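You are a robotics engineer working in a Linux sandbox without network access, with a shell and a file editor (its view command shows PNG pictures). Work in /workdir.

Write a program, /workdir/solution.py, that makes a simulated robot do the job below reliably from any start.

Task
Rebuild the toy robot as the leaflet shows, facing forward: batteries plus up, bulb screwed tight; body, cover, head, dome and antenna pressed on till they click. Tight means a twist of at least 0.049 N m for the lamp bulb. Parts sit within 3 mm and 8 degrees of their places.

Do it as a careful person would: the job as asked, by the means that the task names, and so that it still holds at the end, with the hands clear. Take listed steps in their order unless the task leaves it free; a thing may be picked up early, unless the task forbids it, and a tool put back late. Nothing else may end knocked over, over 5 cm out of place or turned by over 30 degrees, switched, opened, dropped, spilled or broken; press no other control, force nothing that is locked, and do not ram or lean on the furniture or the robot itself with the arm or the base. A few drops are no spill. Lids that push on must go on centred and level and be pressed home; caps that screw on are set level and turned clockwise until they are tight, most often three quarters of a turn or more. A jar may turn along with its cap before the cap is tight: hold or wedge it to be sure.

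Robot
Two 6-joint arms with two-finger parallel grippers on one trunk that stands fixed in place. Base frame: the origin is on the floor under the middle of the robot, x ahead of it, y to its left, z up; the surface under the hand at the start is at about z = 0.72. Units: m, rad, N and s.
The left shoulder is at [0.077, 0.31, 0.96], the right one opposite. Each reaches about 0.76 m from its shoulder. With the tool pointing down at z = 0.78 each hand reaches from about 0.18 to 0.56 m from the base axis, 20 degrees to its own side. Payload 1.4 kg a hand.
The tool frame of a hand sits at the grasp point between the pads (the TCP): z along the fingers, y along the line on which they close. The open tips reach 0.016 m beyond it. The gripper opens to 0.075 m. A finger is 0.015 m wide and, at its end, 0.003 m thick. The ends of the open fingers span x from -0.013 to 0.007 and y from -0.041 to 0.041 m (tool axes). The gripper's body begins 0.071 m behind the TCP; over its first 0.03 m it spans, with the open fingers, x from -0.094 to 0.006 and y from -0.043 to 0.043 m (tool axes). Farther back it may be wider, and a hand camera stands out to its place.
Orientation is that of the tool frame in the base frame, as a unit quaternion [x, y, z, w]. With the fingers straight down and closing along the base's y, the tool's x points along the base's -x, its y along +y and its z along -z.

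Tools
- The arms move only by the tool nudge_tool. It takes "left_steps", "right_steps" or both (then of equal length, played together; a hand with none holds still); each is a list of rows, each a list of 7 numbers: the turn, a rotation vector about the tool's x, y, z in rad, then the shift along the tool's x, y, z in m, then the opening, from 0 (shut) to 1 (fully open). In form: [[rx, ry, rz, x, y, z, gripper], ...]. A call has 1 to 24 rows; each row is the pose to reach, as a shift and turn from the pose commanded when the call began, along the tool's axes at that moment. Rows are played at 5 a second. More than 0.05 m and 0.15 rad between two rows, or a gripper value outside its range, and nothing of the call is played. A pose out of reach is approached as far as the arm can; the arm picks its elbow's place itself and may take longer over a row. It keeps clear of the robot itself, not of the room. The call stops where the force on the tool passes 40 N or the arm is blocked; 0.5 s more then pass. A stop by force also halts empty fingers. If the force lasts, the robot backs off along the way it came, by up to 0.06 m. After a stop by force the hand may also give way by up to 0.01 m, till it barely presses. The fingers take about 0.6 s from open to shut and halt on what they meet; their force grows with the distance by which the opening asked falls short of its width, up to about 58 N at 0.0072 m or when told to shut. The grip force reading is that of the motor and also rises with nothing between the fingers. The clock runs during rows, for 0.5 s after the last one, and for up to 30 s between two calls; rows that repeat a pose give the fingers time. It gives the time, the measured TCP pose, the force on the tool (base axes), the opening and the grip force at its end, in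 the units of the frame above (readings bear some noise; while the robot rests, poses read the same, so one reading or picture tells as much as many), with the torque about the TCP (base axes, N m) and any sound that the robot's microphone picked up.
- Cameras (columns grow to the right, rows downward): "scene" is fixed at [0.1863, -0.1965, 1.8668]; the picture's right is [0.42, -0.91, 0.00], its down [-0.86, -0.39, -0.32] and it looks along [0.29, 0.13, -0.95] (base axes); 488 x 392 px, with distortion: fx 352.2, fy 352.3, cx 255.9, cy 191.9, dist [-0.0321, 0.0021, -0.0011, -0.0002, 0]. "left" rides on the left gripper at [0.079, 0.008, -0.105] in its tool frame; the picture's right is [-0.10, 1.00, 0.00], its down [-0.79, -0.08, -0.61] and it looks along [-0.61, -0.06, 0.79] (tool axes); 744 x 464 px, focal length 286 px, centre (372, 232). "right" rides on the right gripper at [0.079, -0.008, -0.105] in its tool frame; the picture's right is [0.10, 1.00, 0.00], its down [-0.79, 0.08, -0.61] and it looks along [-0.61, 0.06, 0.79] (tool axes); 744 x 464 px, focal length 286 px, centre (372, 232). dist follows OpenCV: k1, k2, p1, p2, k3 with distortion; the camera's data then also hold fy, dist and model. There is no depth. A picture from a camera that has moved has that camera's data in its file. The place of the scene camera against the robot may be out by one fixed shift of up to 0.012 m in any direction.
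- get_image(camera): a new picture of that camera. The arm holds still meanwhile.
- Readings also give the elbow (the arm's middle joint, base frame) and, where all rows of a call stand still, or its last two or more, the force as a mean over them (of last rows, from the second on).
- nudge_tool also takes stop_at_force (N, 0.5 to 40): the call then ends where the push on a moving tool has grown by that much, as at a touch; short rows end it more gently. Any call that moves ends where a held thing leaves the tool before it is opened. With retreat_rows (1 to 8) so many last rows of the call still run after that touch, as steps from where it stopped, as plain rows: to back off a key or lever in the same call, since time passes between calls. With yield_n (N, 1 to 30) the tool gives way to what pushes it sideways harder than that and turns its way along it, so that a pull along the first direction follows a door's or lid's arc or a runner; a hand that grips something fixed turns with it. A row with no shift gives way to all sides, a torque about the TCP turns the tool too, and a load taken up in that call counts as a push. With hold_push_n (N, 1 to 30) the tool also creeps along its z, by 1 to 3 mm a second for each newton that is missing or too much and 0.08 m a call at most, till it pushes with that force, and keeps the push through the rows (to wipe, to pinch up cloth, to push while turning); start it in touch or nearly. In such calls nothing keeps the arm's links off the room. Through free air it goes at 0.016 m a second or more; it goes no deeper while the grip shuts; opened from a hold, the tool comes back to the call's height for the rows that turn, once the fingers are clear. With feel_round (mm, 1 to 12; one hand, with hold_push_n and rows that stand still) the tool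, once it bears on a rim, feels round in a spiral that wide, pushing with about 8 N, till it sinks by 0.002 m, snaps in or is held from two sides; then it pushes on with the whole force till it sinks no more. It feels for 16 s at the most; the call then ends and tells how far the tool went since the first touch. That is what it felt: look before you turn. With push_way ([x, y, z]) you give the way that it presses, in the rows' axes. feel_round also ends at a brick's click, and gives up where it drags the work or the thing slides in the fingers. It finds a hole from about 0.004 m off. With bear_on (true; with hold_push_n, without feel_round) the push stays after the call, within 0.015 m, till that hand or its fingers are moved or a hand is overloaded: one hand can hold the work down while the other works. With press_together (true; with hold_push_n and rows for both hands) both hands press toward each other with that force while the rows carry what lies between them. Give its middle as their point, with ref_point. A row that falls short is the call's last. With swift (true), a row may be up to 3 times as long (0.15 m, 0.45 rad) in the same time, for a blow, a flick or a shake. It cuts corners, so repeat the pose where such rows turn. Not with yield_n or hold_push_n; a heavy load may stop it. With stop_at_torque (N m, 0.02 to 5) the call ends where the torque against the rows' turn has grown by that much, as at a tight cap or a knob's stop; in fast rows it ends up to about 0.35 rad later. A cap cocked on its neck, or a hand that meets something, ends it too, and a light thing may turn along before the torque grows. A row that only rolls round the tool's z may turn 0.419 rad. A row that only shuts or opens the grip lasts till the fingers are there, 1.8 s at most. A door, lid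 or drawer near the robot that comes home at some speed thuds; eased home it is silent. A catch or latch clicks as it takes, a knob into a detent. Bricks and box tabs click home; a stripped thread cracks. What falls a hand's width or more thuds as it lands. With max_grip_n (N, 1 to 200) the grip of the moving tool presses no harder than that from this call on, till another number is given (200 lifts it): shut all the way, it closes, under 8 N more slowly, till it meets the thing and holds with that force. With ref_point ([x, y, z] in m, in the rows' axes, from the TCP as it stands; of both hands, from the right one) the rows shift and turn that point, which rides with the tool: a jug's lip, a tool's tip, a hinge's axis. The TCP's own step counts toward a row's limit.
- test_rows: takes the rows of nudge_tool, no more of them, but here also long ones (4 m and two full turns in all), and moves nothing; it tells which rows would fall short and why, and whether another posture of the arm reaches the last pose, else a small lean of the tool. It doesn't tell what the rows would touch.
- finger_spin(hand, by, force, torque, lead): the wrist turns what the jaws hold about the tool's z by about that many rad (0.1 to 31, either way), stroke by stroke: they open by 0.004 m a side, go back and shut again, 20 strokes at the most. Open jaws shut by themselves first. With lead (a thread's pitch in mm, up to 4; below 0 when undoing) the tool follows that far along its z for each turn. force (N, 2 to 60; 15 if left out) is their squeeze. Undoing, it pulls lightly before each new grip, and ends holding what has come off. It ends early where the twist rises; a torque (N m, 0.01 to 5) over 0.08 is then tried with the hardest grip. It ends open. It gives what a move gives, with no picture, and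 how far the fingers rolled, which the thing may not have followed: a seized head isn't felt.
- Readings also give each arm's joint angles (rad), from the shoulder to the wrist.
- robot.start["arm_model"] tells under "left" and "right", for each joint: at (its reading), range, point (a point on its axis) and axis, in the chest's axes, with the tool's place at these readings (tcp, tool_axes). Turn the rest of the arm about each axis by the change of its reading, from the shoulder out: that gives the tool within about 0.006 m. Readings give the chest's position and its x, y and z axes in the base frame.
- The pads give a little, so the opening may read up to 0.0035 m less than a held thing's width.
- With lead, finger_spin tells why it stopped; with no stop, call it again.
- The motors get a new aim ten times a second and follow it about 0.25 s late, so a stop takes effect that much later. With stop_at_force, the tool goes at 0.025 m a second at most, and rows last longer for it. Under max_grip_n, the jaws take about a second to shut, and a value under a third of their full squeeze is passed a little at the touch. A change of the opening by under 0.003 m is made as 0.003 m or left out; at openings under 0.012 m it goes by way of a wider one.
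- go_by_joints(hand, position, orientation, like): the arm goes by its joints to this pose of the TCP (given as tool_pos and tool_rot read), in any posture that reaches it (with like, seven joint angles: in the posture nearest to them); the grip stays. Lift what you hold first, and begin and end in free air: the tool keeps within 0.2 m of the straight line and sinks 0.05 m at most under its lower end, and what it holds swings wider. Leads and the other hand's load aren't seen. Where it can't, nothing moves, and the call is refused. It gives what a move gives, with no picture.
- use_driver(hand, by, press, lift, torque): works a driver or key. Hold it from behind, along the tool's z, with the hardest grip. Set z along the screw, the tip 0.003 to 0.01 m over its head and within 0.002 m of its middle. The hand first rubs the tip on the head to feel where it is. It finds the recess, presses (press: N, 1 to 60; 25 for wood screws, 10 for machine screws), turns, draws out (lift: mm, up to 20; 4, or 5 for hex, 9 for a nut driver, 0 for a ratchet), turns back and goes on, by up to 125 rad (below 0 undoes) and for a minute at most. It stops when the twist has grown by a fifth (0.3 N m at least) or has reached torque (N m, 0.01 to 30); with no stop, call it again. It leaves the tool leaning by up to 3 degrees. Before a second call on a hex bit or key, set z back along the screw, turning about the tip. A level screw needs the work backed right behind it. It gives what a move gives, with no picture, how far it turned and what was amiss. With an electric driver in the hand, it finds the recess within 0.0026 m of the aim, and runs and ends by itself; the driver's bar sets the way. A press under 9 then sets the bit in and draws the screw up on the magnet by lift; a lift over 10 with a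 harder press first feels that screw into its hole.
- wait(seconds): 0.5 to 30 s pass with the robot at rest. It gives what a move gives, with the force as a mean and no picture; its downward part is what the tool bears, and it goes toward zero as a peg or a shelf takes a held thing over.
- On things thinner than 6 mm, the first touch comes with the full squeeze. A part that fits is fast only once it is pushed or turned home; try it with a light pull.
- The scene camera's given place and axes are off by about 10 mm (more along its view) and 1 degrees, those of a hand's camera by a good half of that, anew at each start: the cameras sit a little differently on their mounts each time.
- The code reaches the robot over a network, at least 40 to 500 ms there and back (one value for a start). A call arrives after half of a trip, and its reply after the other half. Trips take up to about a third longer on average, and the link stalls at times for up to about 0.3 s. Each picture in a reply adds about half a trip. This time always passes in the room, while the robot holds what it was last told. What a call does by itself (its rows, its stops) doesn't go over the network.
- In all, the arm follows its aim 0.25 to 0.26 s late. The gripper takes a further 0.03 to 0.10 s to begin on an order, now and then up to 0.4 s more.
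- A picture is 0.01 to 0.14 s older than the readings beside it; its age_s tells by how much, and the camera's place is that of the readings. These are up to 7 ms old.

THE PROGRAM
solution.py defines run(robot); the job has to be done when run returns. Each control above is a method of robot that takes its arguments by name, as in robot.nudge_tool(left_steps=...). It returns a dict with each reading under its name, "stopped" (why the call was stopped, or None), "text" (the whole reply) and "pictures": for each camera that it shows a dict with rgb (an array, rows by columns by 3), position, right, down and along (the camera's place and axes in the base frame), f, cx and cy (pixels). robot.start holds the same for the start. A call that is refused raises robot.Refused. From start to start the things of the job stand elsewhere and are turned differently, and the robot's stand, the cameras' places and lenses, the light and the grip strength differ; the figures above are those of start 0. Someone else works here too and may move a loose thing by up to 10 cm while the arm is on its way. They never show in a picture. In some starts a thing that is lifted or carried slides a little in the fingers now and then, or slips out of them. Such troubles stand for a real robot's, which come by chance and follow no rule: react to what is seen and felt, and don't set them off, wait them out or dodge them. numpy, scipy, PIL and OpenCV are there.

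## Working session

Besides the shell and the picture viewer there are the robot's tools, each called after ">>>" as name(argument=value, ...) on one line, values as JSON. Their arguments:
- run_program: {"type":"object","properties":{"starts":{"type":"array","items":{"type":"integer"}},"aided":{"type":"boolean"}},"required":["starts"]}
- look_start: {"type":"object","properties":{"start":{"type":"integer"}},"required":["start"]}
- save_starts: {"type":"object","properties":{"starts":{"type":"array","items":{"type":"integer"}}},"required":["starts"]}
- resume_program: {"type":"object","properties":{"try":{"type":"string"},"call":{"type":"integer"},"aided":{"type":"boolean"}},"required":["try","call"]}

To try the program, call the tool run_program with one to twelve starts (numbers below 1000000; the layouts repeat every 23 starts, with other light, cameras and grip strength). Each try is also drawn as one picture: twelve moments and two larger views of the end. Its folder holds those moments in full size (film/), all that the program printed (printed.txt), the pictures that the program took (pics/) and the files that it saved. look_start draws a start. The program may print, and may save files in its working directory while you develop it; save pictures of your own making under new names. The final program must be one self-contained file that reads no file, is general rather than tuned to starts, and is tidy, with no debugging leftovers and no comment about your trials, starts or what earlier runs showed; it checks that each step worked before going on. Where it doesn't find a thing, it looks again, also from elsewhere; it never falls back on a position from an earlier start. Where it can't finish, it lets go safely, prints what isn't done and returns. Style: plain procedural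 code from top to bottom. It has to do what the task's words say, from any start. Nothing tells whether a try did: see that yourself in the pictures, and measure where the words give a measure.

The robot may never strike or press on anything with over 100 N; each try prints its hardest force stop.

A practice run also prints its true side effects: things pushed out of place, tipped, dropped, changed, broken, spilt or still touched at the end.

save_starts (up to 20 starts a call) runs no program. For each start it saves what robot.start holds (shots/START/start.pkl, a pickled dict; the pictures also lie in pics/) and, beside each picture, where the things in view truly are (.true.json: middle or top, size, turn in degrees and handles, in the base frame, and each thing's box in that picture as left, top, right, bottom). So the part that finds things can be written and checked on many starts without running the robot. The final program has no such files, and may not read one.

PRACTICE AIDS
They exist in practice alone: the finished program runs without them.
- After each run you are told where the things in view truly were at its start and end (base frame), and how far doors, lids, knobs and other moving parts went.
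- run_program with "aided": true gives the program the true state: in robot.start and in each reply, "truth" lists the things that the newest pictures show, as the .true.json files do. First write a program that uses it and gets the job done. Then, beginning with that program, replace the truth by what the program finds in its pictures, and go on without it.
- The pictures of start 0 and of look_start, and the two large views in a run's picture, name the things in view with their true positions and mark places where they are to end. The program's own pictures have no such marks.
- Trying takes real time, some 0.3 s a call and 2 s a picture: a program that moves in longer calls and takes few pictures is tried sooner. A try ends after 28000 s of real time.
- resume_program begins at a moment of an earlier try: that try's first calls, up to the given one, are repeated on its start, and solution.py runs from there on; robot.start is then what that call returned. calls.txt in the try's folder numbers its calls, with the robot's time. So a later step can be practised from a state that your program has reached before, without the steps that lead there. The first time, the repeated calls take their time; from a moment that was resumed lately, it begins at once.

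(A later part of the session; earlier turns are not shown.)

```bash
cd /workdir; cat src/h_plan.py
```

```text
# ---------------------------------------------------------------- Choosing grips, and stops on the table to change them

Z = 2
WORK = shift([0.32, -0.04, TABLE]) @ turn(2, -135 * DEG)  # where both hands reach the toy
STEPS = [  # the leaflet: a kind of part, what it goes on, its place there (mm) and its turn (degrees)
    ('base', 'room', (0, 0, 0), 0), ('leg', 'base', (20, 0, 30), 0), ('leg', 'base', (-20, 0, 30), 0), ('body', 'base', (0, 0, 80), 0),
    ('battery', 'body', (18, 5.3, 32.5), 0), ('battery', 'body', (-18, 5.3, 32.5), 0), ('panel', 'body', (0, -20.6, 22.5), 0),
    ('cover', 'body', (0, 0, 70), 0), ('arm', 'cover', (51.1, 0, -44), 0), ('arm', 'cover', (-51.1, 0, -44), 180),
    ('head', 'cover', (0, 0, 20), 0), ('bulb', 'head', (0, 0, 32), 0), ('dome', 'head', (0, 0, 40), 0), ('antenna', 'dome', (0, 0, 31), 0)]
HEADINGS = {STEPS[9]: -165 * DEG, STEPS[10]: -90 * DEG}  # the toy is turned to bring its far shoulder in reach, and then to face the robot
ENTRY = dict(base=0, leg=64, body=14, battery=37.5, panel=47.5, cover=5, arm=16, head=10, bulb=8, dome=3, antenna=8)  # mm over the seat: first touch
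IN = dict(leg=61.5, body=12.3, battery=35.2, panel=45.2, cover=3.4, arm=13.9, head=8.8, bulb=5.8, dome=2.4, antenna=6.2)  # and: its foot is in
LET_GO = dict(leg=(0, 12, 24, 36), battery=(0, 8, 16), panel=(0, 8, 16))  # mm over the seat, for parts that slide home by themselves
CLICKS = ('body', 'cover', 'head', 'dome', 'antenna')
PRESSED_HELD = ('cover', 'head', 'antenna')  # the others are let go and then pressed on top
GRIPS = dict(  # the axis along which the jaws close, the width, a cost, and points for the pads' middle (mm)
    base=[(X, 48, 0, [(0, 0, 76)]), (X, 8, 0.7, [(20, 0, 76), (-20, 0, 76)]), (Y, 8, 1.5, [(20, 0, 76), (-20, 0, 76)])],
    leg=[(X, 26, 0, [(0, 0, 25), (0, 0, 37)]), (Y, 30, 0, [(0, 0, 25), (0, 0, 37)]), (Z, 50, 0.5, [(0, 0, 25)])],
    body=[(Y, 52.6, 0, [(x, 0, z) for x in (-30, 30) for z in (35, 52)]), (Z, 70, 0.5, [(0, 8, 35)]),
          (Z, 70, 0.8, [(x, 16, 35) for x in (-19, 0, 19)])],
    battery=[(X, 14.2, 0, [(0, 0, 38)]), (X, 14.2, 0.2, [(0, 0, 26)])],
    panel=[(Y, 4, 0, [(0, 0, 52)]), (X, 49.6, 0.6, [(0, 0, 50), (0, 0, 32)]), (X, 49.6, 2, [(0, -3, 46), (0, 3, 46)])],
    cover=[(Y, 52.4, 0, [(0, 0, 12)]), (X, 12, 0.6, [(0, 0, 25)]), (Y, 12, 0.6, [(0, 0, 25)]), (Y, 24, 2, [(-51, 0, 12), (51, 0, 12)])],
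    arm=[(Y, 18, 0, [(9, 0, 70), (21, 0, 70)]), (X, 40, 0.4, [(11, 0, 70)]), (Y, 15, 0.6, [(22.3, 0, 50)])],
    head=[(Y, 44, 0, [(0, 0, 22)]), (X, 56, 0.5, [(0, 0, 21.7)])],
    bulb=[(X, 14.6, 0, [(0, 0, 18)]), (Z, 29, 1, [(0, 0, 14.5)])],
    dome=[(X, 39.6, 0, [(0, 0, 14)]), (X, 13.6, 0.3, [(0, 0, 35)])],
    antenna=[(X, 11.6, 0, [(0, 0, 13.5)]), (X, 3.6, 1, [(0, 0, 28)]), (Z, 48, 2, [(0, 0, 24)])],
    rack=[(X, 22, 0, [(x, 65, z) for x in (-75, 30) for z in (60, 75)])])
PADS = [(-1, 2, 0), (-1, 9, 0.2), (-1, 11.5, 0.5), (3, 12, 0.8), (-4.5, 12, 0.8)]  # where that point lies on the pads (x, z), and a cost
SLIM = ('leg', 'battery', 'panel', 'cover', 'arm', 'bulb', 'antenna')  # kinds that may be held at the very tips
RESTS = dict(  # the ways in which a kind may be put down
    base=[UP], leg=[UP, (X, 90), (Y, 90)], body=WAYS['body'], battery=WAYS['battery'], panel=[(X, 90), (X, -90)], cover=WAYS['cover'],
    arm=[(X, 90), (X, -90)], head=WAYS['head'], bulb=[(X, 90)], dome=[UP, (X, 90)], antenna=[(X, 90)])
SPOTS = [(0.33, 0.13), (0.33, -0.21), (0.33, 0.21), (0.32, -0.33), (0.41, 0.2), (0.40, -0.27), (0.33, -0.44), (0.41, 0.08), (0.48, -0.07),
         (0.3, 0.17), (0.3, -0.26), (0.3, 0.24), (0.3, -0.39), (0.48, -0.02), (0.3, -0.5)]
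LIFT, PICK = 0.03, 2.5


def seat_of(step):
    """A step's place in the frame of what it goes on."""
    kind, _, place, angle = step
    return WORK if kind == 'base' else shift(np.multiply(place, MM)) @ turn(2, angle * DEG)


def hover_of(kind, share=1.0):
    """Where a part waits, in the frame of its seat, with this share of the usual room."""
    return shift([0.008 * share * (kind == 'arm'), 0, ENTRY[kind] * MM + share * dict(dome=0.03, base=0.02, cover=0.02).get(kind, 0.012)])


def symmetries(kind):
    """The turns that leave a thing the same."""
    if kind == 'leg':
        return np.array([rise(0.025) @ turn(0, a) @ turn(2, b) @ rise(-0.025) for a in (0, np.pi) for b in (0, np.pi)])
    return turn(2, np.arange(0, 360, 15 if kind in ROUND else 360) * DEG)


def opening_for(width):
    return min(width + 7 * MM, 75 * MM)


@functools.cache
def grips_of(kind):
    """The poses of the tool on a thing, in its frame, and their widths and costs."""
    grips = []
    for axis, width, cost, points in GRIPS[kind]:
        closing = [turn(2, -np.pi / 2), np.eye(4), turn(0, np.pi / 2)][axis]
        for point, flip, (x, z, more) in itertools.product(points, (0, np.pi), PADS[:5 if kind in SLIM else 2]):
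            tools = shift(np.multiply(point, MM)) @ closing @ turn(1, np.arange(48) * 7.5 * DEG) @ turn(2, flip) @ shift([-x * MM, 0, -z * MM])
            gaps = [gap_to(model_of(kind), np.eye(4), placed(tools @ rise(-back), gripper_balls(round(opening))))
                    for back, opening in zip((0, 0.012, 0.025, 0.04), [width + 3] + [opening_for(width * MM) / MM] * 3)]
            grips += [(T, width * MM, cost + more) for T in tools[np.min(gaps, 0) > 0.3 * MM]]
    return [np.array(column) for column in zip(*grips)]


def from_above(tools):
    """Which poses of the tool keep its body and camera over the table, and do not point up."""
    heights = tools[..., 2, :] @ np.array([[0.088, 0, -0.116, 1], [-0.084, 0, -0.06, 1]]).T - [0.025, 0.009]
    return (heights.min(-1) > TABLE) & (tools[..., 2, 2] < np.sin(6 * DEG))


def costs_at(name, places, grips, widths, moves):
    """For each place (a set of equal poses of the thing), hand and grip: the cost of holding it there, and the best of the poses.

    The hand must be free to draw back, and to make the given moves in the room's frame.
    """
    cost = np.full(places.shape[:2] + (2, len(grips)), np.inf, np.float32)
    backs, held = back_of(kind_of(name), grips), frames[name]['on'] in SIDE
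    least_room, least_gap = (0.02, -1.5 * MM) if held else (0.05, 1 * MM)
    for k, poses in enumerate(places):
        tools = poses[:, None] @ grips
        index, tools = np.argwhere(from_above(tools)), tools[from_above(tools)]
        lean = np.arccos(np.clip(-tools[:, 2, 2], -1, 1))
        for h, hand in enumerate(SIDE):
            some = np.flatnonzero(leeway(backward(hand, tools)) > -0.02)
            stages = np.stack([tools[some], tools[some] @ rise(-backs[index[some, 1]])] + [move @ tools[some] for move in moves], 1)
            q = joints_for(hand, stages)
            room = (leeway(q) + [0, 0.1 if held else 0.035, *[0.035] * len(moves)]).min(1)
            shunned = sum((travel_of(q[:, 0], failed) < 0.07 for other, failed in now['failed'] if other == hand), np.zeros(len(q)))
            for width in np.unique(widths[index[some[room > least_room], 1]]):
                few = np.flatnonzero((room > least_room) & (widths[index[some, 1]] == width))
                balls = gripper_balls(round(opening_for(width) / MM))
                gap = gap_to_room(np.concatenate([placed(stages[few, 0], balls), arm_balls(hand, q[few, 0])], 1), [name])
                few, gap = few[gap > least_gap], gap[gap > least_gap]
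                if len(few):
                    later = np.concatenate([placed(stages[few, 1:], balls[::2]), arm_balls(hand, q[few, 1:])], 2)
                    gap = np.minimum(gap, gap_to_room(later, [name]).min(1) - 1 * MM)
                    pose_index, grip_index = index[some[few]].T
                    cost[k, pose_index, h, grip_index] = np.where(gap > least_gap, 2 * (gap < 1 * MM), np.inf) + 0.6 * (lean[some[few]] / (45 * DEG)) ** 2 \
                        + 1.5 * ramp(gap, 7 * MM, 1 * MM) ** 2 + ramp(room[few], 0.25, 0.05) ** 2 + shunned[few] ** 2
    return cost.min(1), cost.argmin(1)


def rests_for(name, most):
    """Sets of equal poses in which a thing could be put down on the free part of the table. A panel on its face is tipped over backward."""
    kind, places, reach = kind_of(name), [], np.hypot(*np.ptp(shape(name)['corners'], axis=0)[[0, 2]]) / 2
    balls = np.array([[(x, y, TABLE + 0.008, reach)] for x, y in SPOTS])
    about = [(other, where(other)) for other in known() if other != name] + [('base', WORK), ('shop', now.get('shop', rise(2.0)))]
    gaps = np.min([gap_to(shape(other), T, balls) for other, T in about], 0)
    ways = [(X, -12)] if kind == 'panel' and where(name)[2, 1] > 0.7 else RESTS[kind]
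    for k, way in itertools.product(np.argsort(-gaps, kind='stable')[:min(most, np.sum(gaps > 0.01))], ways):
        equal = symmetries(kind) if way == UP or kind not in ROUND else np.array([np.eye(4)] * 23 + [turn(2, np.pi)])
        places += [shift([*SPOTS[k], TABLE]) @ heading @ lying(kind, way) @ equal for heading in headings(kind, way, 22.5)]
    return np.array(places)


def carried(name):
    """A thing and, if it is a foam, all that lies or leans on it."""
    return [other for other in riding('room') if other == name or (name in FOAMS and np.any(
        np.all(np.abs(placed(inv(where(name)) @ where(other), thing_balls(other))[:, :2]) < [0.094, 0.089], 1)))]


def shortfall(name, useful):
    """About how far (m) a thing is from having one of the useful grips, given for each hand, in reach and clear of everything."""
    (grips, widths, _), equal, least = grips_of(kind_of(name)), symmetries(kind_of(name))[::3], 1.0
    for (h, hand), width in itertools.product(enumerate(SIDE), np.unique(widths)):
        tools = ((where(name) @ equal)[:, None] @ grips[useful[h] & (widths == width)]).reshape(-1, 4, 4)
        tools = tools[from_above(tools)]
        lacks = 0.1 * np.maximum(0.1 - leeway(joints_for(hand, tools)), 0)
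        best = np.argsort(lacks)[:400:2]
        if len(best) and lacks[best[0]] < least:
            balls = placed(tools[best], gripper_balls(round(opening_for(width) / MM)))
            grounded = np.min(balls[..., 2] - balls[..., 3], -1) < TABLE + 2 * MM
            least = min(least, np.min(lacks[best] + grounded + 6 * np.maximum(2 * MM - gap_to_room(balls, [name]), 0)))
    return least


def grip_cost(name, onward=0, others=(), move=np.eye(4)):
    """How hard a thing is to take and bring on as it lies, or would be if it or others were moved so. Over 20, it cannot be taken."""
    (grips, widths, extra), before = grips_of(kind_of(name)), beliefs()
    for other in others:
        frames[other]['pose'] = move @ frames[other]['pose']
    cost = costs_at(name, (where(name) @ symmetries(kind_of(name)))[None], grips, widths, [rise(LIFT)])[0][0]
    cost = np.min(cost + extra + onward)
    cost = cost if cost < np.inf else 25 + 400 * shortfall(name, np.zeros((2, len(grips))) + onward < np.inf)
    go_back_to(*before)
    return cost


def easiest(name, grips, width, moves, extra=0):
    """The cost, the hand and the grip, of those given, that suit a thing best where it stands."""
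    cost = costs_at(name, where(name)[None, None], grips, np.full(len(grips), width), moves)[0][0] + extra
    h, g = np.unravel_index(cost.argmin(), cost.shape)
    return cost[h, g], list(SIDE)[h], grips[g]


def slide_of(name, point, way, length):
    """The move that a thing on the table makes when it is pushed at a point. It turns only till the fingers slide along it."""
    middle = middle_of(name)
    lever = np.cross(point - middle, way)[2]
    angle = np.clip(length * lever / ((0.68 * shape(name)['radius']) ** 2 + lever ** 2), -15 * DEG, 15 * DEG)
    return shift(middle + (length - angle * lever) * way) @ turn(2, angle) @ shift(-middle)


def handles_of(name):
    """Where a thing can be pushed with shut fingers or pulled by a post: the point, the way, how far, poses for the tool, and the grip's width."""
    corners = apply(where(name), shape(name)['corners'])
    height = TABLE + 0.007 if name in FOAMS else max(TABLE + 0.007, 0.6 * corners[:, 2].min() + 0.4 * corners[:, 2].max())
    ring = np.c_[cv2.boxPoints(cv2.minAreaRect(np.float32(corners[:, :2] / MM))) * MM, np.full(4, height)]
    tools = turn(2, np.arange(12) * 30 * DEG)[:, None, None] @ turn(1, np.pi - np.array([0, 20, 35, 48, 60]) * DEG)[:, None] \
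        @ turn(2, np.arange(4) * 90 * DEG) @ shift(-TIPS_END)
    shares, lengths = ([0.35, 0.5, 0.65], [0.022]) if name in FOAMS else ([0.14, 0.5, 0.86], [0.02, 0.04])
    for (a, b), share, length in itertools.product(zip(ring, np.roll(ring, 1, 0)), shares, lengths):
        point, way = a + share * (b - a), unit(ring.mean(0) - (a + b) / 2)
        starts = inv(where(name)) @ shift(point - 0.012 * way) @ tools.reshape(-1, 4, 4)
        yield point, way, length, starts[gap_to(shape(name), np.eye(4), placed(starts, gripper_balls(0))) > 4 * MM], -7 * MM
    for x, angle in itertools.product((-0.075, 0.03), (-50, 0, 50)) if name == 'rack' else []:
        grips, widths, _ = grips_of(name)
        yield apply(where(name), np.array([x, 0.065, 0.07])), -turn(2, angle * DEG)[:3, 0], 0.035, grips[grips[:, 0, 3] * x > 0], widths[0]


def shoves_of(name):
    """The shoves that a thing on the table allows. Other loose parts may be pushed along, at a cost."""
    balls, raised = placed(where(name), thing_balls(name)), apply(where(name), shape(name)['corners'])[:, 2].min() > TABLE + 0.008
    neighbours = [other for other in known() if other not in carried(name) and not (other in FOAMS and raised)]
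    for point, way, length, grips, width in [] if is_sunk(name) else handles_of(name):
        move = slide_of(name, point, way, length)
        met = [other for other in neighbours
               if gap_to(shape(other), where(other), placed(move, balls)) < min(gap_to(shape(other), where(other), balls), 0.004) - 0.003]
        strays = np.linalg.norm(apply(move, middle_of(name)) - frames[name].get('origin', middle_of(name))) > 0.037
        if len(grips) and not any(other in FOAMS or 'step' in frames[other] for other in met) and not (name in FOAMS and strays):
            cost, hand, grip = easiest(name, grips, width, [shift(way * (length + 0.008))])
            travel = length + max(gap_to(shape(name), np.eye(4), placed(grip, gripper_balls(0))), 0)
            if cost < np.inf:
                yield dict(cost=0.4 * cost + 4 * len(met), hand=hand, grip=grip, width=width, way=way, travel=travel, move=move)


def way_out(name, step):
    """The best way to a thing that is hard to grip: another part to set aside, or a thing and a shove for it. None if nothing helps."""
    near = [other for other in riding('room') if other != name and 'step' not in frames[other]
            and np.linalg.norm(middle_of(other) - middle_of(name)) < 0.13 + shape(other)['radius']]
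    cost_if = functools.partial(grip_cost, name, onward_costs(name, step, *grips_of(kind_of(name)), np.inf)[0])
    better, ways = cost_if() - 0.5, []
    for other in near:
        gone = cost_if([other], rise(1.0))
        if other in FOAMS and (gone < better or name in carried(other)):
            ways += [(cost_if(carried(other), shove['move']) + shove['cost'], (other, shove)) for shove in shoves_of(other)]
        elif gone < better and RESTS[kind_of(other)]:
            ways += [(gone + 0.4 * grip_cost(other), (other, None))]
    ways = [way for way in ways if way[0] < better] + [(better + 12 * (better > 20), None)]
    ways += [(cost_if([name], shove['move']) + shove['cost'] + 1, (name, shove)) for shove in shoves_of(name)]
    return min(ways, key=lambda way: way[0])[1]


def onward_costs(name, step, grips, widths, extra, start):
    """For each hand and grip: the cost of the rest of the way, the pose in which to leave the thing next, and whether that is over its seat."""
    kind, direct, targets = kind_of(name), np.full((2, len(grips)), np.inf), np.zeros((2, len(grips), 4, 4))
    for height in np.multiply(LET_GO.get(kind, [0]), MM) if step else []:
        seat = where(step[1]) @ seat_of(step)
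        places = seat @ rise(height) @ symmetries(kind)
        hover = seat @ hover_of(kind, 0.45 if frames[name]['on'] in SIDE else 1) @ rise(-height) @ inv(seat)
        cost, best = (a[0] for a in costs_at(name, places[None], grips, widths, [hover]))
        cost = cost + 20 * height + 1.2 * (kind in PRESSED_HELD) * ((places[best] @ grips)[..., 2, 2] > -np.cos(32 * DEG))
        targets[cost < direct], direct = places[best][cost < direct], np.minimum(cost, direct)
    value, places = direct, rests_for(name, 5) if (start + direct).min() > PICK + 2 else []
    if len(places):
        cost, best = costs_at(name, places, grips, widths, [rise(LIFT)])
        onward = np.zeros(len(places))
        for _ in range(4 if step else 0):
            onward = PICK + (cost + extra + value).min((1, 2))
            value = np.minimum(value, (cost + onward[:, None, None]).min(0))
        via = cost + onward[:, None, None]
        value, stop = np.minimum(direct, via.min(0)), via.argmin(0)
        targets[value < direct] = places[stop, np.take_along_axis(best, stop[None], 0)[0]][value < direct]
    return value, targets, value == direct


def plan(name, step):
    """The next move toward a step's seat (with no step: out of the way), or None if there is none.

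    It gives the cost, the hand, the grip and its width, and the pose in which to leave the thing: either on the table or over its seat.
    """
    kind, holder = kind_of(name), frames[name]['on']
    grips, widths, extra = grips_of(kind)
    if holder in SIDE:
        grips, widths, extra = np.r_[grips, [inv(frames[name]['pose'])]], np.r_[widths, frames[name]['width']], np.r_[extra, np.inf]
        start, turned = np.full((2, len(grips)), np.inf), np.zeros((2, len(grips)), int)
        start[list(SIDE).index(holder), -1] = 0
    else:
        start, turned = (a[0] for a in costs_at(name, (where(name) @ symmetries(kind))[None], grips, widths, [rise(LIFT)]))
        start = start + extra
    if start.min() == np.inf:
        return None
    value, targets, last = onward_costs(name, step, grips, widths, extra, start)
    h, g = np.unravel_index(np.argmin(start + value), start.shape)
    if start[h, g] + value[h, g] < np.inf:
        return dict(cost=start[h, g] + value[h, g], hand=list(SIDE)[h], grip=grips[g], width=widths[g], turn=symmetries(kind)[turned[h, g]],
                    target=targets[h, g], last=last[h, g])
```

```bash
cd /workdir; cat src/i_skills.py
```

```text
# ---------------------------------------------------------------- Picking up and putting down

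SQUEEZE = dict(base=45, body=40, cover=40, head=40, bulb=15, dome=20)  # N; 25 for the rest
PRESSED = 0.045  # how far below its place a hand is aimed when it presses hardest


def hands_for(point):
    """The hands in the order in which they suit for a look at a place."""
    return sorted(SIDE, key=lambda hand: bool(riding(hand)) - SIDE[hand] * point[1])


def look_at(points, distance, tilt, across=None):
    """Looks at a place with the hand that can, and gives that hand."""
    for hand in hands_for(points.mean(0)):
        with contextlib.suppress(RuntimeError):
            aim_camera(hand, points, distance, tilt, across)
            look(hand)
            return hand
    raise RuntimeError('no camera has a view of the place')


def doubt_of(name, frame='room'):
    """How far (m) a thing's outer points may be from where they are thought to be."""
    A = adjoint(shift(-shape(name)['middle'])) @ relative(frame, name)[1]
    variance = np.diag(A @ now['P'] @ A.T)
    return np.sqrt(variance[3:].sum() + variance[:2 if kind_of(name) in ROUND else 3].sum() * shape(name)['radius'] ** 2)


def landmarks(name):
    return apply(where(name), shape(name)['middle'] + 1.1 * (thing_balls(name)[:60:4, :3] - shape(name)['middle']))


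def line_of_sight(hand, point):
    return (point - where(hand + ' camera')[:3, 3]) * [1, 1, 0]


def inspect(name):
    """Looks at a loose thing from close by, and from other sides if that leaves a doubt. Tells whether it was there."""
    across = None
    for _ in range(3):
        hand = look_at(landmarks(name), 0.125 + shape(name)['radius'], 40, across)
        if trust_in(name) < 0.55:
            return False
        if not frames[name].get('rivals') and doubt_of(name, hand) < 2.5 * MM and trust_in(name) > 0.7:
            break
        across = line_of_sight(hand, middle_of(name))
    return True


def widest_opening(name, tool, width):
    """As wide an opening as there is room for round a thing."""
    for opening in np.minimum(width + np.array([18, 12]) * MM, 75 * MM):
        balls = placed(np.array([tool, tool @ rise(-0.015)]), gripper_balls(round(opening / MM)))
        balls[..., 2] = np.maximum(balls[..., 2], TABLE + 0.006 + balls[..., 3])
        if gap_to_room(balls, [name]).min() > 2.5 * MM:
            return opening
    return opening_for(width)


def watch(hand, name):
    """Looks at a thing that the hand is about to touch, and at its neighbours. It must be where it was."""
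    before = where(name)
    near = [other for other in known() if other != name and np.linalg.norm(middle_of(other) - middle_of(name)) < 0.13]
    if look(hand, [name] + near)[name] and frames[name]['misses'] and 'step' not in frames[name]:
        raise RuntimeError(f'the {kind_of(name)} is not where it was')
    moved = np.linalg.norm(apply(before, shape(name)['corners']) - apply(where(name), shape(name)['corners']), axis=1).max()
    if moved > 0.012 + 0.05 * shape(name)['radius']:
        raise RuntimeError(f'the {kind_of(name)} has moved')


def surround(name, hand, grip, width):
    """Gets the open jaws round a thing. Where they have little room, they try a little to either side too."""
    kind, opening = kind_of(name), widest_opening(name, where(name) @ grip, width)
    claim(hand, where(name) @ grip, rise(-PRESSED * ('step' in frames[name] and kind != 'bulb')) @ where(name) @ grip)
    go(hand, joints_for(hand, where(name) @ grip @ rise(-back_of(kind, grip))), opening)
    watch(hand, name)
    slack, depth = (opening - width) / 2 / MM, depth_of(kind, grip)
    for aside in (0, 1.3, -1.3)[:3 if slack < 5 else 1]:
        before = grip @ shift([0, aside * MM, -depth - 0.003])
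        bring(hand, where(name) @ before, TIPS, 3, 0.45 * slack, 2)
        if slack < 5:
            watch(hand, name)
            bring(hand, where(name) @ before, TIPS, 2.5, 0.3 * slack, 3)
            bring(hand, where(name) @ before @ rise(min(depth, 0.005)), TIPS, 2.5, 0.45 * slack, 2)
        glide(hand, where(name) @ grip, 0.004)
        if np.linalg.norm(miss_of(hand, where(name) @ grip, TIPS)[3:]) < 0.007:
            return bring(hand, where(name) @ grip, TIPS, 4, [2, 2, 1.2 if kind in SLIM else 2.5], 2)
        glide(hand, where(name) @ grip @ rise(-depth - 0.012), 0.005)
        touch(name, 3)
        watch(hand, name)
    raise RuntimeError(f'the fingers did not get round the {kind}')


def touch(name, amount):
    """A thing, or the toy that it is on, may have moved by about so many mm and degrees."""
    mover, moved = might_move(name)
    loosen(mover, moved * (amount / 5) ** 2)


def take_hold(name, hand, grip, width):
    """Shuts the jaws on a thing."""
    surround(name, hand, grip, width)
    opening = arms[hand]['opening']
    set_jaws(hand, 0, max_grip_n=SQUEEZE.get(kind_of(name), 25))
    if not -min(4.5 * MM, 0.75 * width) < arms[hand]['width'] - width < 2.5 * MM:
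        set_jaws(hand, opening)
        frames[name]['resting'] = False
        disturb(name, 15, 6)
        raise RuntimeError(f'the jaws did not shut squarely on the {kind_of(name)}')
    disturb(name, 3, 1.5)
    move_onto(hand, name)
    frames[name].update(width=arms[hand]['width'], resting=False, fumbles=0)
    assume(hand, name, inv(grip), apply(grip, TIPS), [1, 1e3, 1.5], [1e3, 0.3, 1e3])


def has_slipped(name):
    return arms[frames[name]['on']]['width'] < max(frames[name]['width'] - 3.5 * MM, 0.4 * frames[name]['width'])


def sight_held(name, views, doubted=False):
    """Measures how a thing sits in the jaws. It must be there, and about as it was."""
    kind, before = kind_of(name), frames[name]['pose']
    if has_slipped(name):
        raise RuntimeError(f'the {kind} has slipped from the jaws')
    score = sight_part(name, views, doubted)
    if frames[name]['misses']:
        frames[name]['pose'] = before
        raise RuntimeError(f'the {kind} cannot be made out in the jaws')
    change = untwist(shift(-TIPS) @ frames[name]['pose'] @ inv(before) @ shift(TIPS))
    if np.linalg.norm(change[:3]) > 22 * DEG or np.linalg.norm(change[3:]) > 0.012:
        raise RuntimeError(f'the {kind} sits another way in the jaws')
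    return score


def check_hold(name):
    """Looks at a held thing afresh, for it may have slid."""
    hand = frames[name]['on']
    loosen(name, play_in_jaws(name, 2, 1.3))
    return sight_held(name, {hand: take_view(hand)})


def pick(name, move):
    hand = move['hand']
    frames[name]['fumbles'] += 1
    relabel(name, move['turn'])
    frames[name]['rivals'] = [(inv(move['turn']) @ S @ move['turn'], lag) for S, lag in frames[name].get('rivals') or []]
    take_hold(name, hand, move['grip'], move['width'])
    frames[name]['taken'] = where(hand)
    above = rise(max(LIFT, frames[name].pop('lift', 0))) @ where(hand)
    glide(hand, above, 0.005)
    if miss_of(hand, above, TIPS)[5] > 0.007:
        dip(hand, TIPS, -miss_of(hand, above, TIPS)[5])
    check_hold(name)


def let_go(name, parent='room'):
    """Opens the jaws and draws the hand back."""
    hand = frames[name]['on']
    move_onto(parent, name)
    open_up(hand, name, frames[name]['width'])


def open_up(hand, name, width):
    relax(hand)
    set_jaws(hand, min(widest_opening(name, where(hand), width + 1 * MM), width + 13 * MM))
    disturb(name, 3, 1.5)
    draw_back(hand, back_of(kind_of(name), inv(where(name)) @ where(hand)))


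def draw_back(hand, back=0.035):
    """Takes the hand back along its fingers, or as near to that as it can go."""
    tool = where(hand)
    for T in (tool @ rise(-back), rise(0.4 * back) @ tool @ rise(-0.6 * back), rise(back) @ tool):
        if leeway(joints_for(hand, T)) > 0:
            return glide(hand, T, 0.006)


def put_down(name, target):
    hand = frames[name]['on']
    claim(hand, target @ inv(frames[name]['pose']))
    go(hand, joints_for(hand, rise(0.022) @ target @ inv(frames[name]['pose'])))
    check_hold(name)
    glide(hand, rise(-0.002) @ target @ inv(frames[name]['pose']), 0.004)
    let_go(name)
    look(hand)


def put_back(name):
    """Lets a held thing go where it was taken."""
    hand, tool = frames[name]['on'], frames[name]['taken']
    claim(hand, tool)
    go(hand, joints_for(hand, rise(LIFT) @ tool))
    bring(hand, rise(0.018) @ tool, TIPS, 2, 0.7, 3)
    glide(hand, tool, 0.003)
    let_go(name)
    disturb(name, 8, 5)
    look(hand)


def shove(name, hand, grip, width, way, travel, move, **_):
    """Pushes a thing along the table with the shut fingers, or pulls it in a grip."""
    if width > 0:
        surround(name, hand, grip, width)
        set_jaws(hand, 0, max_grip_n=25)
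    else:
        claim(hand, where(name) @ grip, shift(way * travel) @ where(name) @ grip)
        go(hand, joints_for(hand, where(name) @ grip @ rise(-back_of(kind_of(name), grip))), 0)
        watch(hand, name)
        bring(hand, where(name) @ grip, TIPS_END, 4, 1.8, 2)
    start, middle = where(name) @ grip, middle_of(name)
    push_along(hand, shift(way * (travel + 2 * MM)) @ start, way)
    share = np.clip(miss_of(hand, start, TIPS_END)[3:] @ -way / travel, 0, 1)
    move = shift(middle) @ twist(share * untwist(shift(-middle) @ move @ shift(middle))) @ shift(-middle)
    frames[name].setdefault('origin', middle)
    for other in carried(name):
        frames[other].update(pose=move @ frames[other]['pose'], resting=False, fumbles=0)
        disturb(other, [2, 2, 7], [7, 7, 2])
    if width > 0:
        set_jaws(hand, width + 0.018)
    else:
        glide(hand, shift(-0.008 * way) @ where(hand), 0.005)
    draw_back(hand, 0.05)
    look(hand)
    inspect(name)


# ---------------------------------------------------------------- Putting parts in and making them fast

TIGHT = 0.07  # N m; well over the twist that makes the bulb tight
ASIDES = [[(0, 0)] * 3, [(0, 0), (0.7, 0), (-0.7, 0), (0, 0.7), (0, -0.7)], [(0, 0), (1, 1), (-1, -1), (1, -1), (-1, 1)]]  # mm


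def foot_of(kind):
    """The point of a part that meets its seat first."""
    return np.array([0, 0, 0.064 - ENTRY['arm'] * MM if kind == 'arm' else 0])


def off_seat(name, step):
    """The turn (rad) and the shift of its foot (m) by which a part is off its seat, in the seat's axes."""
    T, foot = inv(seat_of(step)) @ relative(step[1], name)[0], foot_of(step[0])
    tilt = np.r_[np.cross([0, 0, 1], T[:3, 2])[:2], 0] if step[0] in ROUND and T[2, 2] > 0 else untwist(T)[:3]
    return np.r_[tilt, apply(T, foot) - foot]


def look_at_toy(name, step, doubted=False):
    """Both cameras look at the toy and a part for it, first the one that did not bring the part. Gives how well the part showed."""
    views = {hand: take_view(hand) for hand in (OTHER[now['worker']], now['worker'])}
    touch('base', 0.25)
    scores = [(other, sight(view, hand, other)) for hand, view in views.items() for other in known() if frames[other].get('home')]
    seen = [score for other, score in scores if score and kind_of(other) in ('base', 'body', 'cover', 'head')]
    if 0 < max(seen, default=0) < 0.45:
        frames['base']['lost'] = True
        raise RuntimeError('the toy is not where it was')
    if frames[name]['on'] not in SIDE:
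        return sight_part(name, views, doubted)
    loosen(name, play_in_jaws(name, 0.3, 0.15))
    return sight_held(name, views, doubted)


def watch_from_aside(hand, step, watcher, beside):
    """Aims a camera at the mouth of a seat, across another camera's line of sight and clear of the other arm."""
    mouth = apply(where(step[1]) @ seat_of(step), foot_of(step[0])) + [0, 0, ENTRY[step[0]] * MM]
    ring = mouth + [(x, y, z) for x, y in ((0.012, 0), (-0.012, 0), (0, 0.012), (0, -0.012)) for z in (0.002, 0.014)]
    if arms[hand]['opening'] > 0.01:
        set_jaws(hand, 0.004)
    aim_camera(hand, ring, 0.14, 60, line_of_sight(watcher, mouth), beside)


def line_up(name, step, height, aside=(0, 0)):
    """Brings a part just over its seat, where a dip of the shoulder will lead it in."""
    hand, kind, off = frames[name]['on'], step[0], off_seat(name, step)
    if np.linalg.norm(off[:3]) > 35 * DEG or np.linalg.norm(off[3:5]) > 0.035:
        raise RuntimeError(f'the {kind} is far from its seat')
    point = apply(frames[name]['pose'], foot_of(kind))
    slant = point_rates(hand, point)[3:, 1]
    over = slant / slant[2] * height + np.array([*aside, ENTRY[kind]]) * MM
    fine, tries = (1.0, 3) if height > 3 * MM else (0.5 if kind in ('leg', 'body', 'head') else 0.3, 4)
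    bring(hand, shift(over) @ where(step[1]) @ seat_of(step) @ inv(frames[name]['pose']), point,
          [1.3, 1.3, 6 if kind in ROUND else 0.6 if kind in ('panel', 'cover') else 1.2], [fine, fine, 1.3], tries)


def lead_in(name, step, asides):
    """Gets a part's foot into its seat, trying round about if it lands on the rim. Tells whether it is in."""
    hand, kind, entry = frames[name]['on'], step[0], ENTRY[step[0]] * MM
    line_up(name, step, 4 * MM)
    look_at_toy(name, step)
    for aside in asides:
        line_up(name, step, 2.2 * MM, aside)
        point = apply(frames[name]['pose'], foot_of(kind))
        dip(hand, point, off_seat(name, step)[5] - entry + min(entry, 5 * MM) + 1 * MM)
        look_at_toy(name, step)
        if entry - 3 * MM < off_seat(name, step)[5] < entry + 1.5 * MM:
            press(hand, point, 3.0 if where(hand)[2, 2] < -0.8 else 2.0, 0.6)
            relax(hand)
            look_at_toy(name, step)
        height = off_seat(name, step)[5]
        if height < IN[kind] * MM or height > entry + 3 * MM:
            return height < entry
        dip(hand, point, height - entry - 2.2 * MM)
    return False


def press_home(hand, point):
    """Presses harder and harder till there is a click."""
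    with contextlib.suppress(RuntimeError):
        for force in (6, 11, 15, 18, 21, 24, 27, 30):
            if not now['clicked']:
                press(hand, point, force, 0.5 * (force > 20))
    relax(hand)


def lower_in(name, step, height):
    """Takes a part that has entered down its seat. Tells whether it may be let go."""
    hand, kind = frames[name]['on'], step[0]
    point, upright = apply(frames[name]['pose'], foot_of(kind)), where(hand)[2, 2] < -np.cos(32 * DEG)
    if kind in PRESSED_HELD and upright:
        press_home(hand, point)
        if not now['clicked']:
            look_at_toy(name, step)
        return now['clicked'] or off_seat(name, step)[5] < IN[kind] * MM
    for _ in range(2):
        glide(hand, where(step[1]) @ seat_of(step) @ rise(height - 1 * MM) @ inv(frames[name]['pose']), 0.003)
        if off_seat(name, step)[5] < height + (8 if kind in LET_GO else 4.6) * MM:
            break
        press(hand, point, 3.0 if upright else 2.0, 0.6)
        relax(hand)
    return True


def put_in(name, step, target):
    """Puts a held part into its seat while the other camera watches, from another side after each failure."""
    hand, kind, seat = frames[name]['on'], step[0], where(step[1]) @ seat_of(step)
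    height = apply(inv(seat) @ target, shape(name)['middle'])[2] - shape(name)['middle'][2]
    relabel(name, inv(target) @ seat @ rise(height))
    frames[name]['rivals'] = [] if kind == 'leg' else frames[name]['rivals']
    hovers = np.array([hover_of(kind, share) for share in (1, 0.8, 0.6, 0.45)])
    hover = hovers[np.argmax(np.minimum(leeway(joints_for(hand, seat @ hovers @ inv(frames[name]['pose']))), 0))]
    low, high = np.array([seat @ rise(height), seat @ hover]) @ inv(frames[name]['pose'])
    tools = [low, high, low @ rise(-back_of(kind, inv(frames[name]['pose'])))] + [rise(-PRESSED) @ low] * (kind in PRESSED_HELD)
    claim(hand, *tools)
    go(hand, joints_for(hand, high))
    check_hold(name)
    now['clicked'] = False
    for watcher, asides in zip([hand, OTHER[hand], OTHER[hand]], ASIDES):
        watch_from_aside(OTHER[hand], step, watcher, list(joints_for(hand, np.array(tools))))
        loosen(name, play_in_jaws(name, 1.5, 1.5))
        look_at_toy(name, step, True)
        if lead_in(name, step, asides) and lower_in(name, step, height):
            break
        glide(hand, rise(hover[2, 3] - off_seat(name, step)[5]) @ where(hand), 0.004)
        touch(step[1], 1.5)
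        disturb(step[1], [0.1, 0.1, 1], [0.4, 0.4, 0.1])
        look_at_toy(name, step)
    else:
        raise RuntimeError(f'the {kind} does not go in')
    frames[name].update(step=step, presses=0, reviews=0)
    let_go(name, step[1])
    if kind in LET_GO:
        enter(name, step[1], seat_of(step), spread(0.7, [0.3, 0.3, 2]))


def press_on_top(name, step):
    """Presses a part home with the tips of the shut fingers."""
    leans = np.array([0, 7, -7, 14, -14, 22, -22]) * DEG
    top = dict(body=0.07, head=0.04).get(step[0], shape(name)['corners'][:, 2].max())
    grips = rise(top) @ turn(2, np.arange(0, 360, 15) * DEG)[:, None] @ turn(1, np.pi + leans) @ shift(-TIPS_END)
    cost, hand, grip = easiest(name, grips.reshape(-1, 4, 4), -7 * MM, [rise(0.015)], np.tile(5 * np.abs(leans), 24))
    if cost == np.inf:
        raise RuntimeError(f'no hand can get on top of the {step[0]}')
    claim(hand, where(name) @ grip, rise(-PRESSED) @ where(name) @ grip)
    go(hand, joints_for(hand, rise(0.015) @ where(name) @ grip), 0)
    watch(hand, name)
    bring(hand, rise(0.004) @ where(name) @ grip, TIPS_END, 3, [0.9, 0.9, 1.5], 3)
    dip(hand, TIPS_END, 7 * MM)
    press_home(hand, TIPS_END)
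    glide(hand, rise(0.025) @ where(hand), 0.005)


def press_by_grip(name, step):
    """Grips a part from above where it stands and presses it home: hard if it has a catch, else lightly."""
    grips, widths, extra = (np.concatenate([column] * len(symmetries(step[0]))) for column in grips_of(step[0]))
    grips = np.repeat(symmetries(step[0]), len(grips_of(step[0])[0]), 0) @ grips
    lean = np.arccos(np.clip(-(where(name) @ grips)[:, 2, 2], -1, 1))
    choices = [(*easiest(name, grips[some], width, [rise(-max(0, off_seat(name, step)[5]))], extra[some] + 3 * lean[some]), width)
               for width in np.unique(widths[lean < 33 * DEG]) for some in [(lean < 33 * DEG) & (widths == width)]]
    cost, hand, grip, width = min(choices, key=lambda choice: choice[0], default=[np.inf] * 4)
    if cost == np.inf:
        raise RuntimeError(f'no hand can grip the {step[0]} from above')
    surround(name, hand, grip, width)
    set_jaws(hand, 0, max_grip_n=SQUEEZE.get(step[0], 40))
    point = apply(inv(where(hand)) @ where(name), foot_of(step[0]))
    if step[0] in CLICKS:
        press_home(hand, point)
    else:
        press(hand, point, 6, 0.7)
    open_up(hand, name, width)


def askew(heading):
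    """The turn (rad) that would give the toy this heading."""
    return untwist(turn(2, heading) @ inv(where('base')))[2]


def turn_toy(angle):
    """Grips the toy by its cover and turns it on the table, a little farther for the give in wrist and pads."""
    middle, (grips, widths, extra) = shift(middle_of('base')), grips_of('cover')
    moves = middle @ turn(2, np.linspace(0, angle + 3 * DEG * np.sign(angle), 20)[1:]) @ inv(middle)
    some = (widths == widths.max()) & (grips[:, 2, 2] < -0.85)
    ends = [leeway(joints_for(hand, moves[-1] @ where('cover') @ rise(0.03) @ grips[some])) for hand in SIDE]
    cost, hand, grip = easiest('cover', grips[some], widths.max(), [], extra[some] + np.where(np.array(ends) > 0.1, 0, np.inf))
    if cost == np.inf:
        raise RuntimeError('no hand can turn the toy')
    claim(hand, *moves[::6] @ where('cover') @ grip)
    surround('cover', hand, grip, widths.max())
    set_jaws(hand, 0, max_grip_n=SQUEEZE['cover'])
    held = inv(where(hand)) @ where('base')
    try:
        follow(hand, joints_for(hand, moves @ where(hand)))
    finally:
        frames['base'].update(pose=where(hand) @ held, resting=False)
        disturb('base', [1, 1, 4], [3, 3, 1.5])
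    open_up(hand, 'cover', widths.max())
    make_fast('cover', frames['cover']['step'])
    look(hand)
    inspect('base')


def twist_bulb(hand, name, angle):
    """Turns the bulb in the jaws clockwise. Tells whether its twist ended the stroke."""
    axis = shift(apply(where(hand), apply(inv(where(hand)), middle_of(name)) * [1, 0, 1]))
    turns = [turn(2, -part) @ rise(-min(2 * part, 1) * MM) for part in np.linspace(0, angle, 17)[1:]]
    try:
        follow(hand, joints_for(hand, axis @ np.array(turns) @ inv(axis) @ where(hand)), stop_at_torque=TIGHT)
    except RuntimeError as stop:
        if 'torque' not in str(stop) and 'twist' not in str(stop):
            raise
        return True
    return False


def screw_tight(name, step):
    """Turns the bulb stroke by stroke, with a grip that slips before it can strip the thread, till it twice resists. Tells whether it did."""
    half, width, leans = 0.9, 14.6 * MM, np.array([0, 6, -6, 12, -12]) * DEG
    rolls = where(name) @ turn(2, np.array([-half, half])) @ inv(where(name))
    grips = rise(0.0195) @ turn(2, np.arange(0, 360, 15) * DEG)[:, None] @ turn(1, np.pi + leans) @ shift([1.5 * MM, 0, -0.011])
    cost, hand, grip = easiest(name, grips.reshape(-1, 4, 4), width, rolls, np.tile(6 * np.abs(leans), 24))
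    if cost == np.inf:
        raise RuntimeError('no hand can turn the bulb')
    claim(hand, *(rolls @ where(name) @ grip))
    surround(name, hand, turn(2, half) @ grip, width)
    opening, stops = arms[hand]['opening'], 0
    for stroke in range(20):
        set_jaws(hand, 0, max_grip_n=12 + max(0, stroke - 13))
        if abs(arms[hand]['width'] - width) < 2.5 * MM:
            stops = (stops + 1) * twist_bulb(hand, name, 2 * half)
        set_jaws(hand, opening)
        disturb(name, 0.3, [0.2, 0.2, 0.7])
        if stops > 1:
            break
        reached = untwist(inv(where(name)) @ where(hand) @ inv(grip))[2]
        follow(hand, joints_for(hand, where(name) @ turn(2, np.linspace(reached, half, 15)[1:]) @ grip))
        look_at_toy(name, step)
        bring(hand, where(name) @ turn(2, half) @ grip, TIPS, 4, [1.2, 1.2, 1.5], 2)
    draw_back(hand)
    return stops > 1
```

```bash
cd /workdir; cat src/j_run.py; cat build.py; cat dev/mk.sh
```

```text
# ---------------------------------------------------------------- The job

def troubles():
    return RuntimeError, LookupError, np.linalg.LinAlgError, now['robot'].Refused


def survey():
    for hand, swings in (('left', [0, -24]), ('right', [-15, 12])):
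        for q in lookouts(hand, swings):
            with contextlib.suppress(RuntimeError):
                go(hand, q, 75 * MM)
                look(hand)
        with contextlib.suppress(RuntimeError):
            go(hand, home(hand))


def sighted(kind):
    """A loose part of a kind that is known and proves to be there, or None. One that has been moved already comes first, then the nearest."""
    for name in sorted(loose(kind), key=lambda name: (-frames[name].get('handled', 0), middle_of(name)[0])):
        if trust_in(name) and inspect(name):
            return name
    return None


def locate(kind):
    """Finds a loose part: where it was, else round about there, else anywhere on the table."""
    name = sighted(kind)
    places = [middle_of(other) * [1, 1, 0] for other in loose(kind)]
    grid = [np.array([x, y, 0]) for x in (0.28, 0.42, 0.56, 0.69) for y in np.arange(-0.5, 0.4, 0.14)]
    start = places[0] if places else np.array([0.55, 0.2 if kind in ('leg', 'battery', 'panel', 'body') else -0.3, 0])
    for k, place in enumerate(places + sorted(grid, key=lambda place: np.linalg.norm(place - start))):
        if name:
            break
        with contextlib.suppress(RuntimeError):
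            look_at(place + [(x, y, TABLE + 0.02) for x in (-0.04, 0.04) for y in (-0.04, 0.04)], 0.25 if k < len(places) else 0.19, 20)
            name = sighted(kind)
    if not name:
        raise LookupError(f'no {kind} is to be seen')
    return name


def make_way(name, step):
    """Sets a neighbour aside, or gives the thing or a foam a shove. Tells whether there was such a thing to do."""
    other, push = way_out(name, step) or (None, None)
    if push:
        shove(other, **push)
    elif other and inspect(other):
        move = plan(other, None)
        if move:
            pick(other, move)
            set_aside(other)
    frames[name].update(fumbles=0, handled=1)
    return other is not None


def set_aside(name):
    move = not frames[name]['misses'] and plan(name, None)
    if move:
        put_down(name, move['target'])
    else:
        put_back(name)


def advance(step):
    """Takes a part one move nearer to its seat."""
    kind, held = step[0], riding('left') + riding('right')
    if frames.get('base', {}).get('lost'):
        frames['base'].pop('step', None)
        frames['base']['trust'] = 0
        frames[locate('base')].update(step=STEPS[0], lost=False)
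    if held and (kind_of(held[0]) != kind or frames[held[0]]['misses']):
        return set_aside(held[0])
    if step in HEADINGS and not held and abs(askew(HEADINGS[step])) > 5 * DEG and now['turns'] < 3:
        now['turns'] += 1
        return turn_toy(askew(HEADINGS[step]))
    name = held[0] if held else locate(kind)
    if not held:
        move = plan(name, step)
        if (move is None or frames[name]['fumbles'] > 1) and make_way(name, step):
            return
        if move is None:
            raise RuntimeError(f'the {kind} cannot be gripped as it lies')
        pick(name, move)
    frames[name]['handled'] = 1
    move = plan(name, step)
    if move is None:
        set_aside(name)
    elif move['last'] and kind != 'base':
        put_in(name, step, move['target'])
    else:
        put_down(name, move['target'])
        if move['last']:
            frames[name]['step'] = step


def finish(name, step):
    """Checks a part that has been put in, and presses or screws it if it needs that. Tells whether it is home."""
    kind, frame = step[0], frames[name]
    if kind == 'base':
        off = off_seat(name, step) if inspect(name) else np.ones(6)
        if np.abs(off[:3]).max() > 8 * DEG or np.abs(off[3:]).max() > 0.015:
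            del frame['step']
        return 'step' in frame
    look_at_toy(name, step, kind in LET_GO or frame['reviews'] > 0)
    off = off_seat(name, step)
    if (kind in CLICKS and now['clicked']) or (frame.get('tight') and off[5] < 2 * MM):
        return True
    astray = frame['misses'] or np.abs(off[:3]).max() > 12 * DEG or np.abs(off[3:5]).max() > 4 * MM or off[5] > (ENTRY[kind] + 2) * MM
    if kind not in CLICKS + ('bulb',) and off[5] < 2.2 * MM and not astray:
        return True
    if frame['reviews'] < (2 if astray else kind in LET_GO):
        return review(name, step)
    if astray or frame['presses'] > 3:
        return unseat(name, step)
    frame.update(presses=frame['presses'] + 1, reviews=0)
    if kind == 'bulb':
        frame['tight'] = screw_tight(name, step)
    else:
        (press_on_top if kind in CLICKS and kind != 'antenna' else press_by_grip)(name, step)
        disturb(name, 1, [0.5, 0.5, 2 if kind in CLICKS else 5])
    return False


def review(name, step):
    """Takes both cameras to new views of a part that does not seem to be in its seat."""
    frames[name]['reviews'] += 1
    for hand in (now['worker'], OTHER[now['worker']]):
        with contextlib.suppress(RuntimeError):
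            watch_from_aside(hand, step, hand, [arms[OTHER[hand]]['q']])
    return False


def unseat(name, step):
    """Counts a part as loose again, unless a thread holds it."""
    if 'tight' in frames[name] and off_seat(name, step)[5] < 3 * MM:
        raise RuntimeError('the bulb does not get tight')
    frames[name]['lift'] = hover_of(step[0])[2, 3] - off_seat(name, step)[5]
    del frames[name]['step']
    move_onto('room', name)
    raise RuntimeError(f'the {step[0]} is not in its seat')


def make_fast(name, step):
    """From now on the part counts as a piece of the toy."""
    if step[0] != 'base':
        enter(name, step[1], seat_of(step), spread_about(np.eye(4), foot_of(step[0]), [0.4, 0.4, 1.2], [0.35, 0.35, 0.25]))
    frames[name].update(home=True, rivals=[])
    now['clicked'] = False


def recover():
    """After a mishap: forgets what has left the jaws, and backs the hands off."""
    for hand, arm in arms.items():
        for name in riding(hand):
            if has_slipped(name):
                move_onto('room', name)
                frames[name].update(pose=rise(TABLE + 0.02 - middle_of(name)[2]) @ where(name), trust=0, best=0, misses=1)
        with contextlib.suppress(*troubles()):
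            if not riding(hand) and arm['opening'] < arm['width'] - 1.5 * MM:
                set_jaws(hand, arm['width'] + 7 * MM)
            for k in range(3 if riding(hand) else 1):
                if gap_at(hand, arm['q'], False) < (0.02 if riding(hand) and not k else 0.008):
                    glide(hand, rise(LIFT) @ where(hand), 0.005) if riding(hand) else draw_back(hand)
    helper = OTHER[now['worker']]
    for hand in (helper, now['worker'], helper):
        with contextlib.suppress(*troubles()):
            if travel_of(arms[helper]['q'], home(helper)) > 0.03:
                go(hand, home(hand), beside=[])


def do_step(step):
    """Works at one step of the leaflet till it is done, or has failed too often."""
    now['failed'], now['turns'], mishaps = [], 0, 0
    for _ in range(30):
        now['trying'] = []
        try:
            name = next((name for name in known() if frames[name].get('step') == step), None)
            if name is None:
                advance(step)
            elif finish(name, step):
                make_fast(name, step)
                return True
        except troubles() as trouble:
            print(f'Trouble: {trouble}.')
            now['failed'] += now['trying']
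            mishaps += 6 if isinstance(trouble, LookupError) else 1
            recover()
            if mishaps > 11:
                break
    return False


def stand_clear():
    """Puts down whatever is held, or else lets it go just over the table, and takes both hands away."""
    for hand in SIDE:
        with contextlib.suppress(*troubles()):
            for name in riding(hand):
                set_aside(name)
        with contextlib.suppress(*troubles()):
            go(hand, home(hand))
            for name in riding(hand):
                with contextlib.suppress(RuntimeError):
                    glide(hand, rise(TABLE + 0.002 - placed(where(hand), hand_balls(hand))[:, 2].min()) @ where(hand), stop_at_force=12)
                let_go(name)
                go(hand, home(hand))


def run(robot):
    begin(robot)
    undone = STEPS
    try:
        for hand in SIDE:
            calibrate_camera(hand)
        survey()
        undone = list(itertools.dropwhile(do_step, STEPS))
    except troubles() as trouble:
        print(f'Trouble: {trouble}.')
    stand_clear()
    print('Not done: ' + ', '.join(step[0] for step in undone) + '.' if undone else 'The toy robot is built.')
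import glob,sys
src=''.join(open(f).read() for f in sorted(glob.glob('/workdir/src/*.py')))
open('/workdir/dev/full.py','w').write(src)
if len(sys.argv)>1 and sys.argv[1]=='final': open('/workdir/solution.py','w').write(src)
# usage: mk.sh FIRST LAST [state file]   -> dev solution.py (frozen copy of the code)
cd /workdir; python build.py; n=$(date +%H%M%S); mkdir -p dev/frozen; cat dev/full.py dev/tools.py dev/harness.py $EXTRA > dev/frozen/$n.py
echo "FIRST,LAST,RESUME=$1,$2,'$3'
exec(compile(open('/workdir/dev/frozen/$n.py').read(),'/workdir/dev/frozen/$n.py','exec'))" > solution.py
python -m py_compile dev/frozen/$n.py
```

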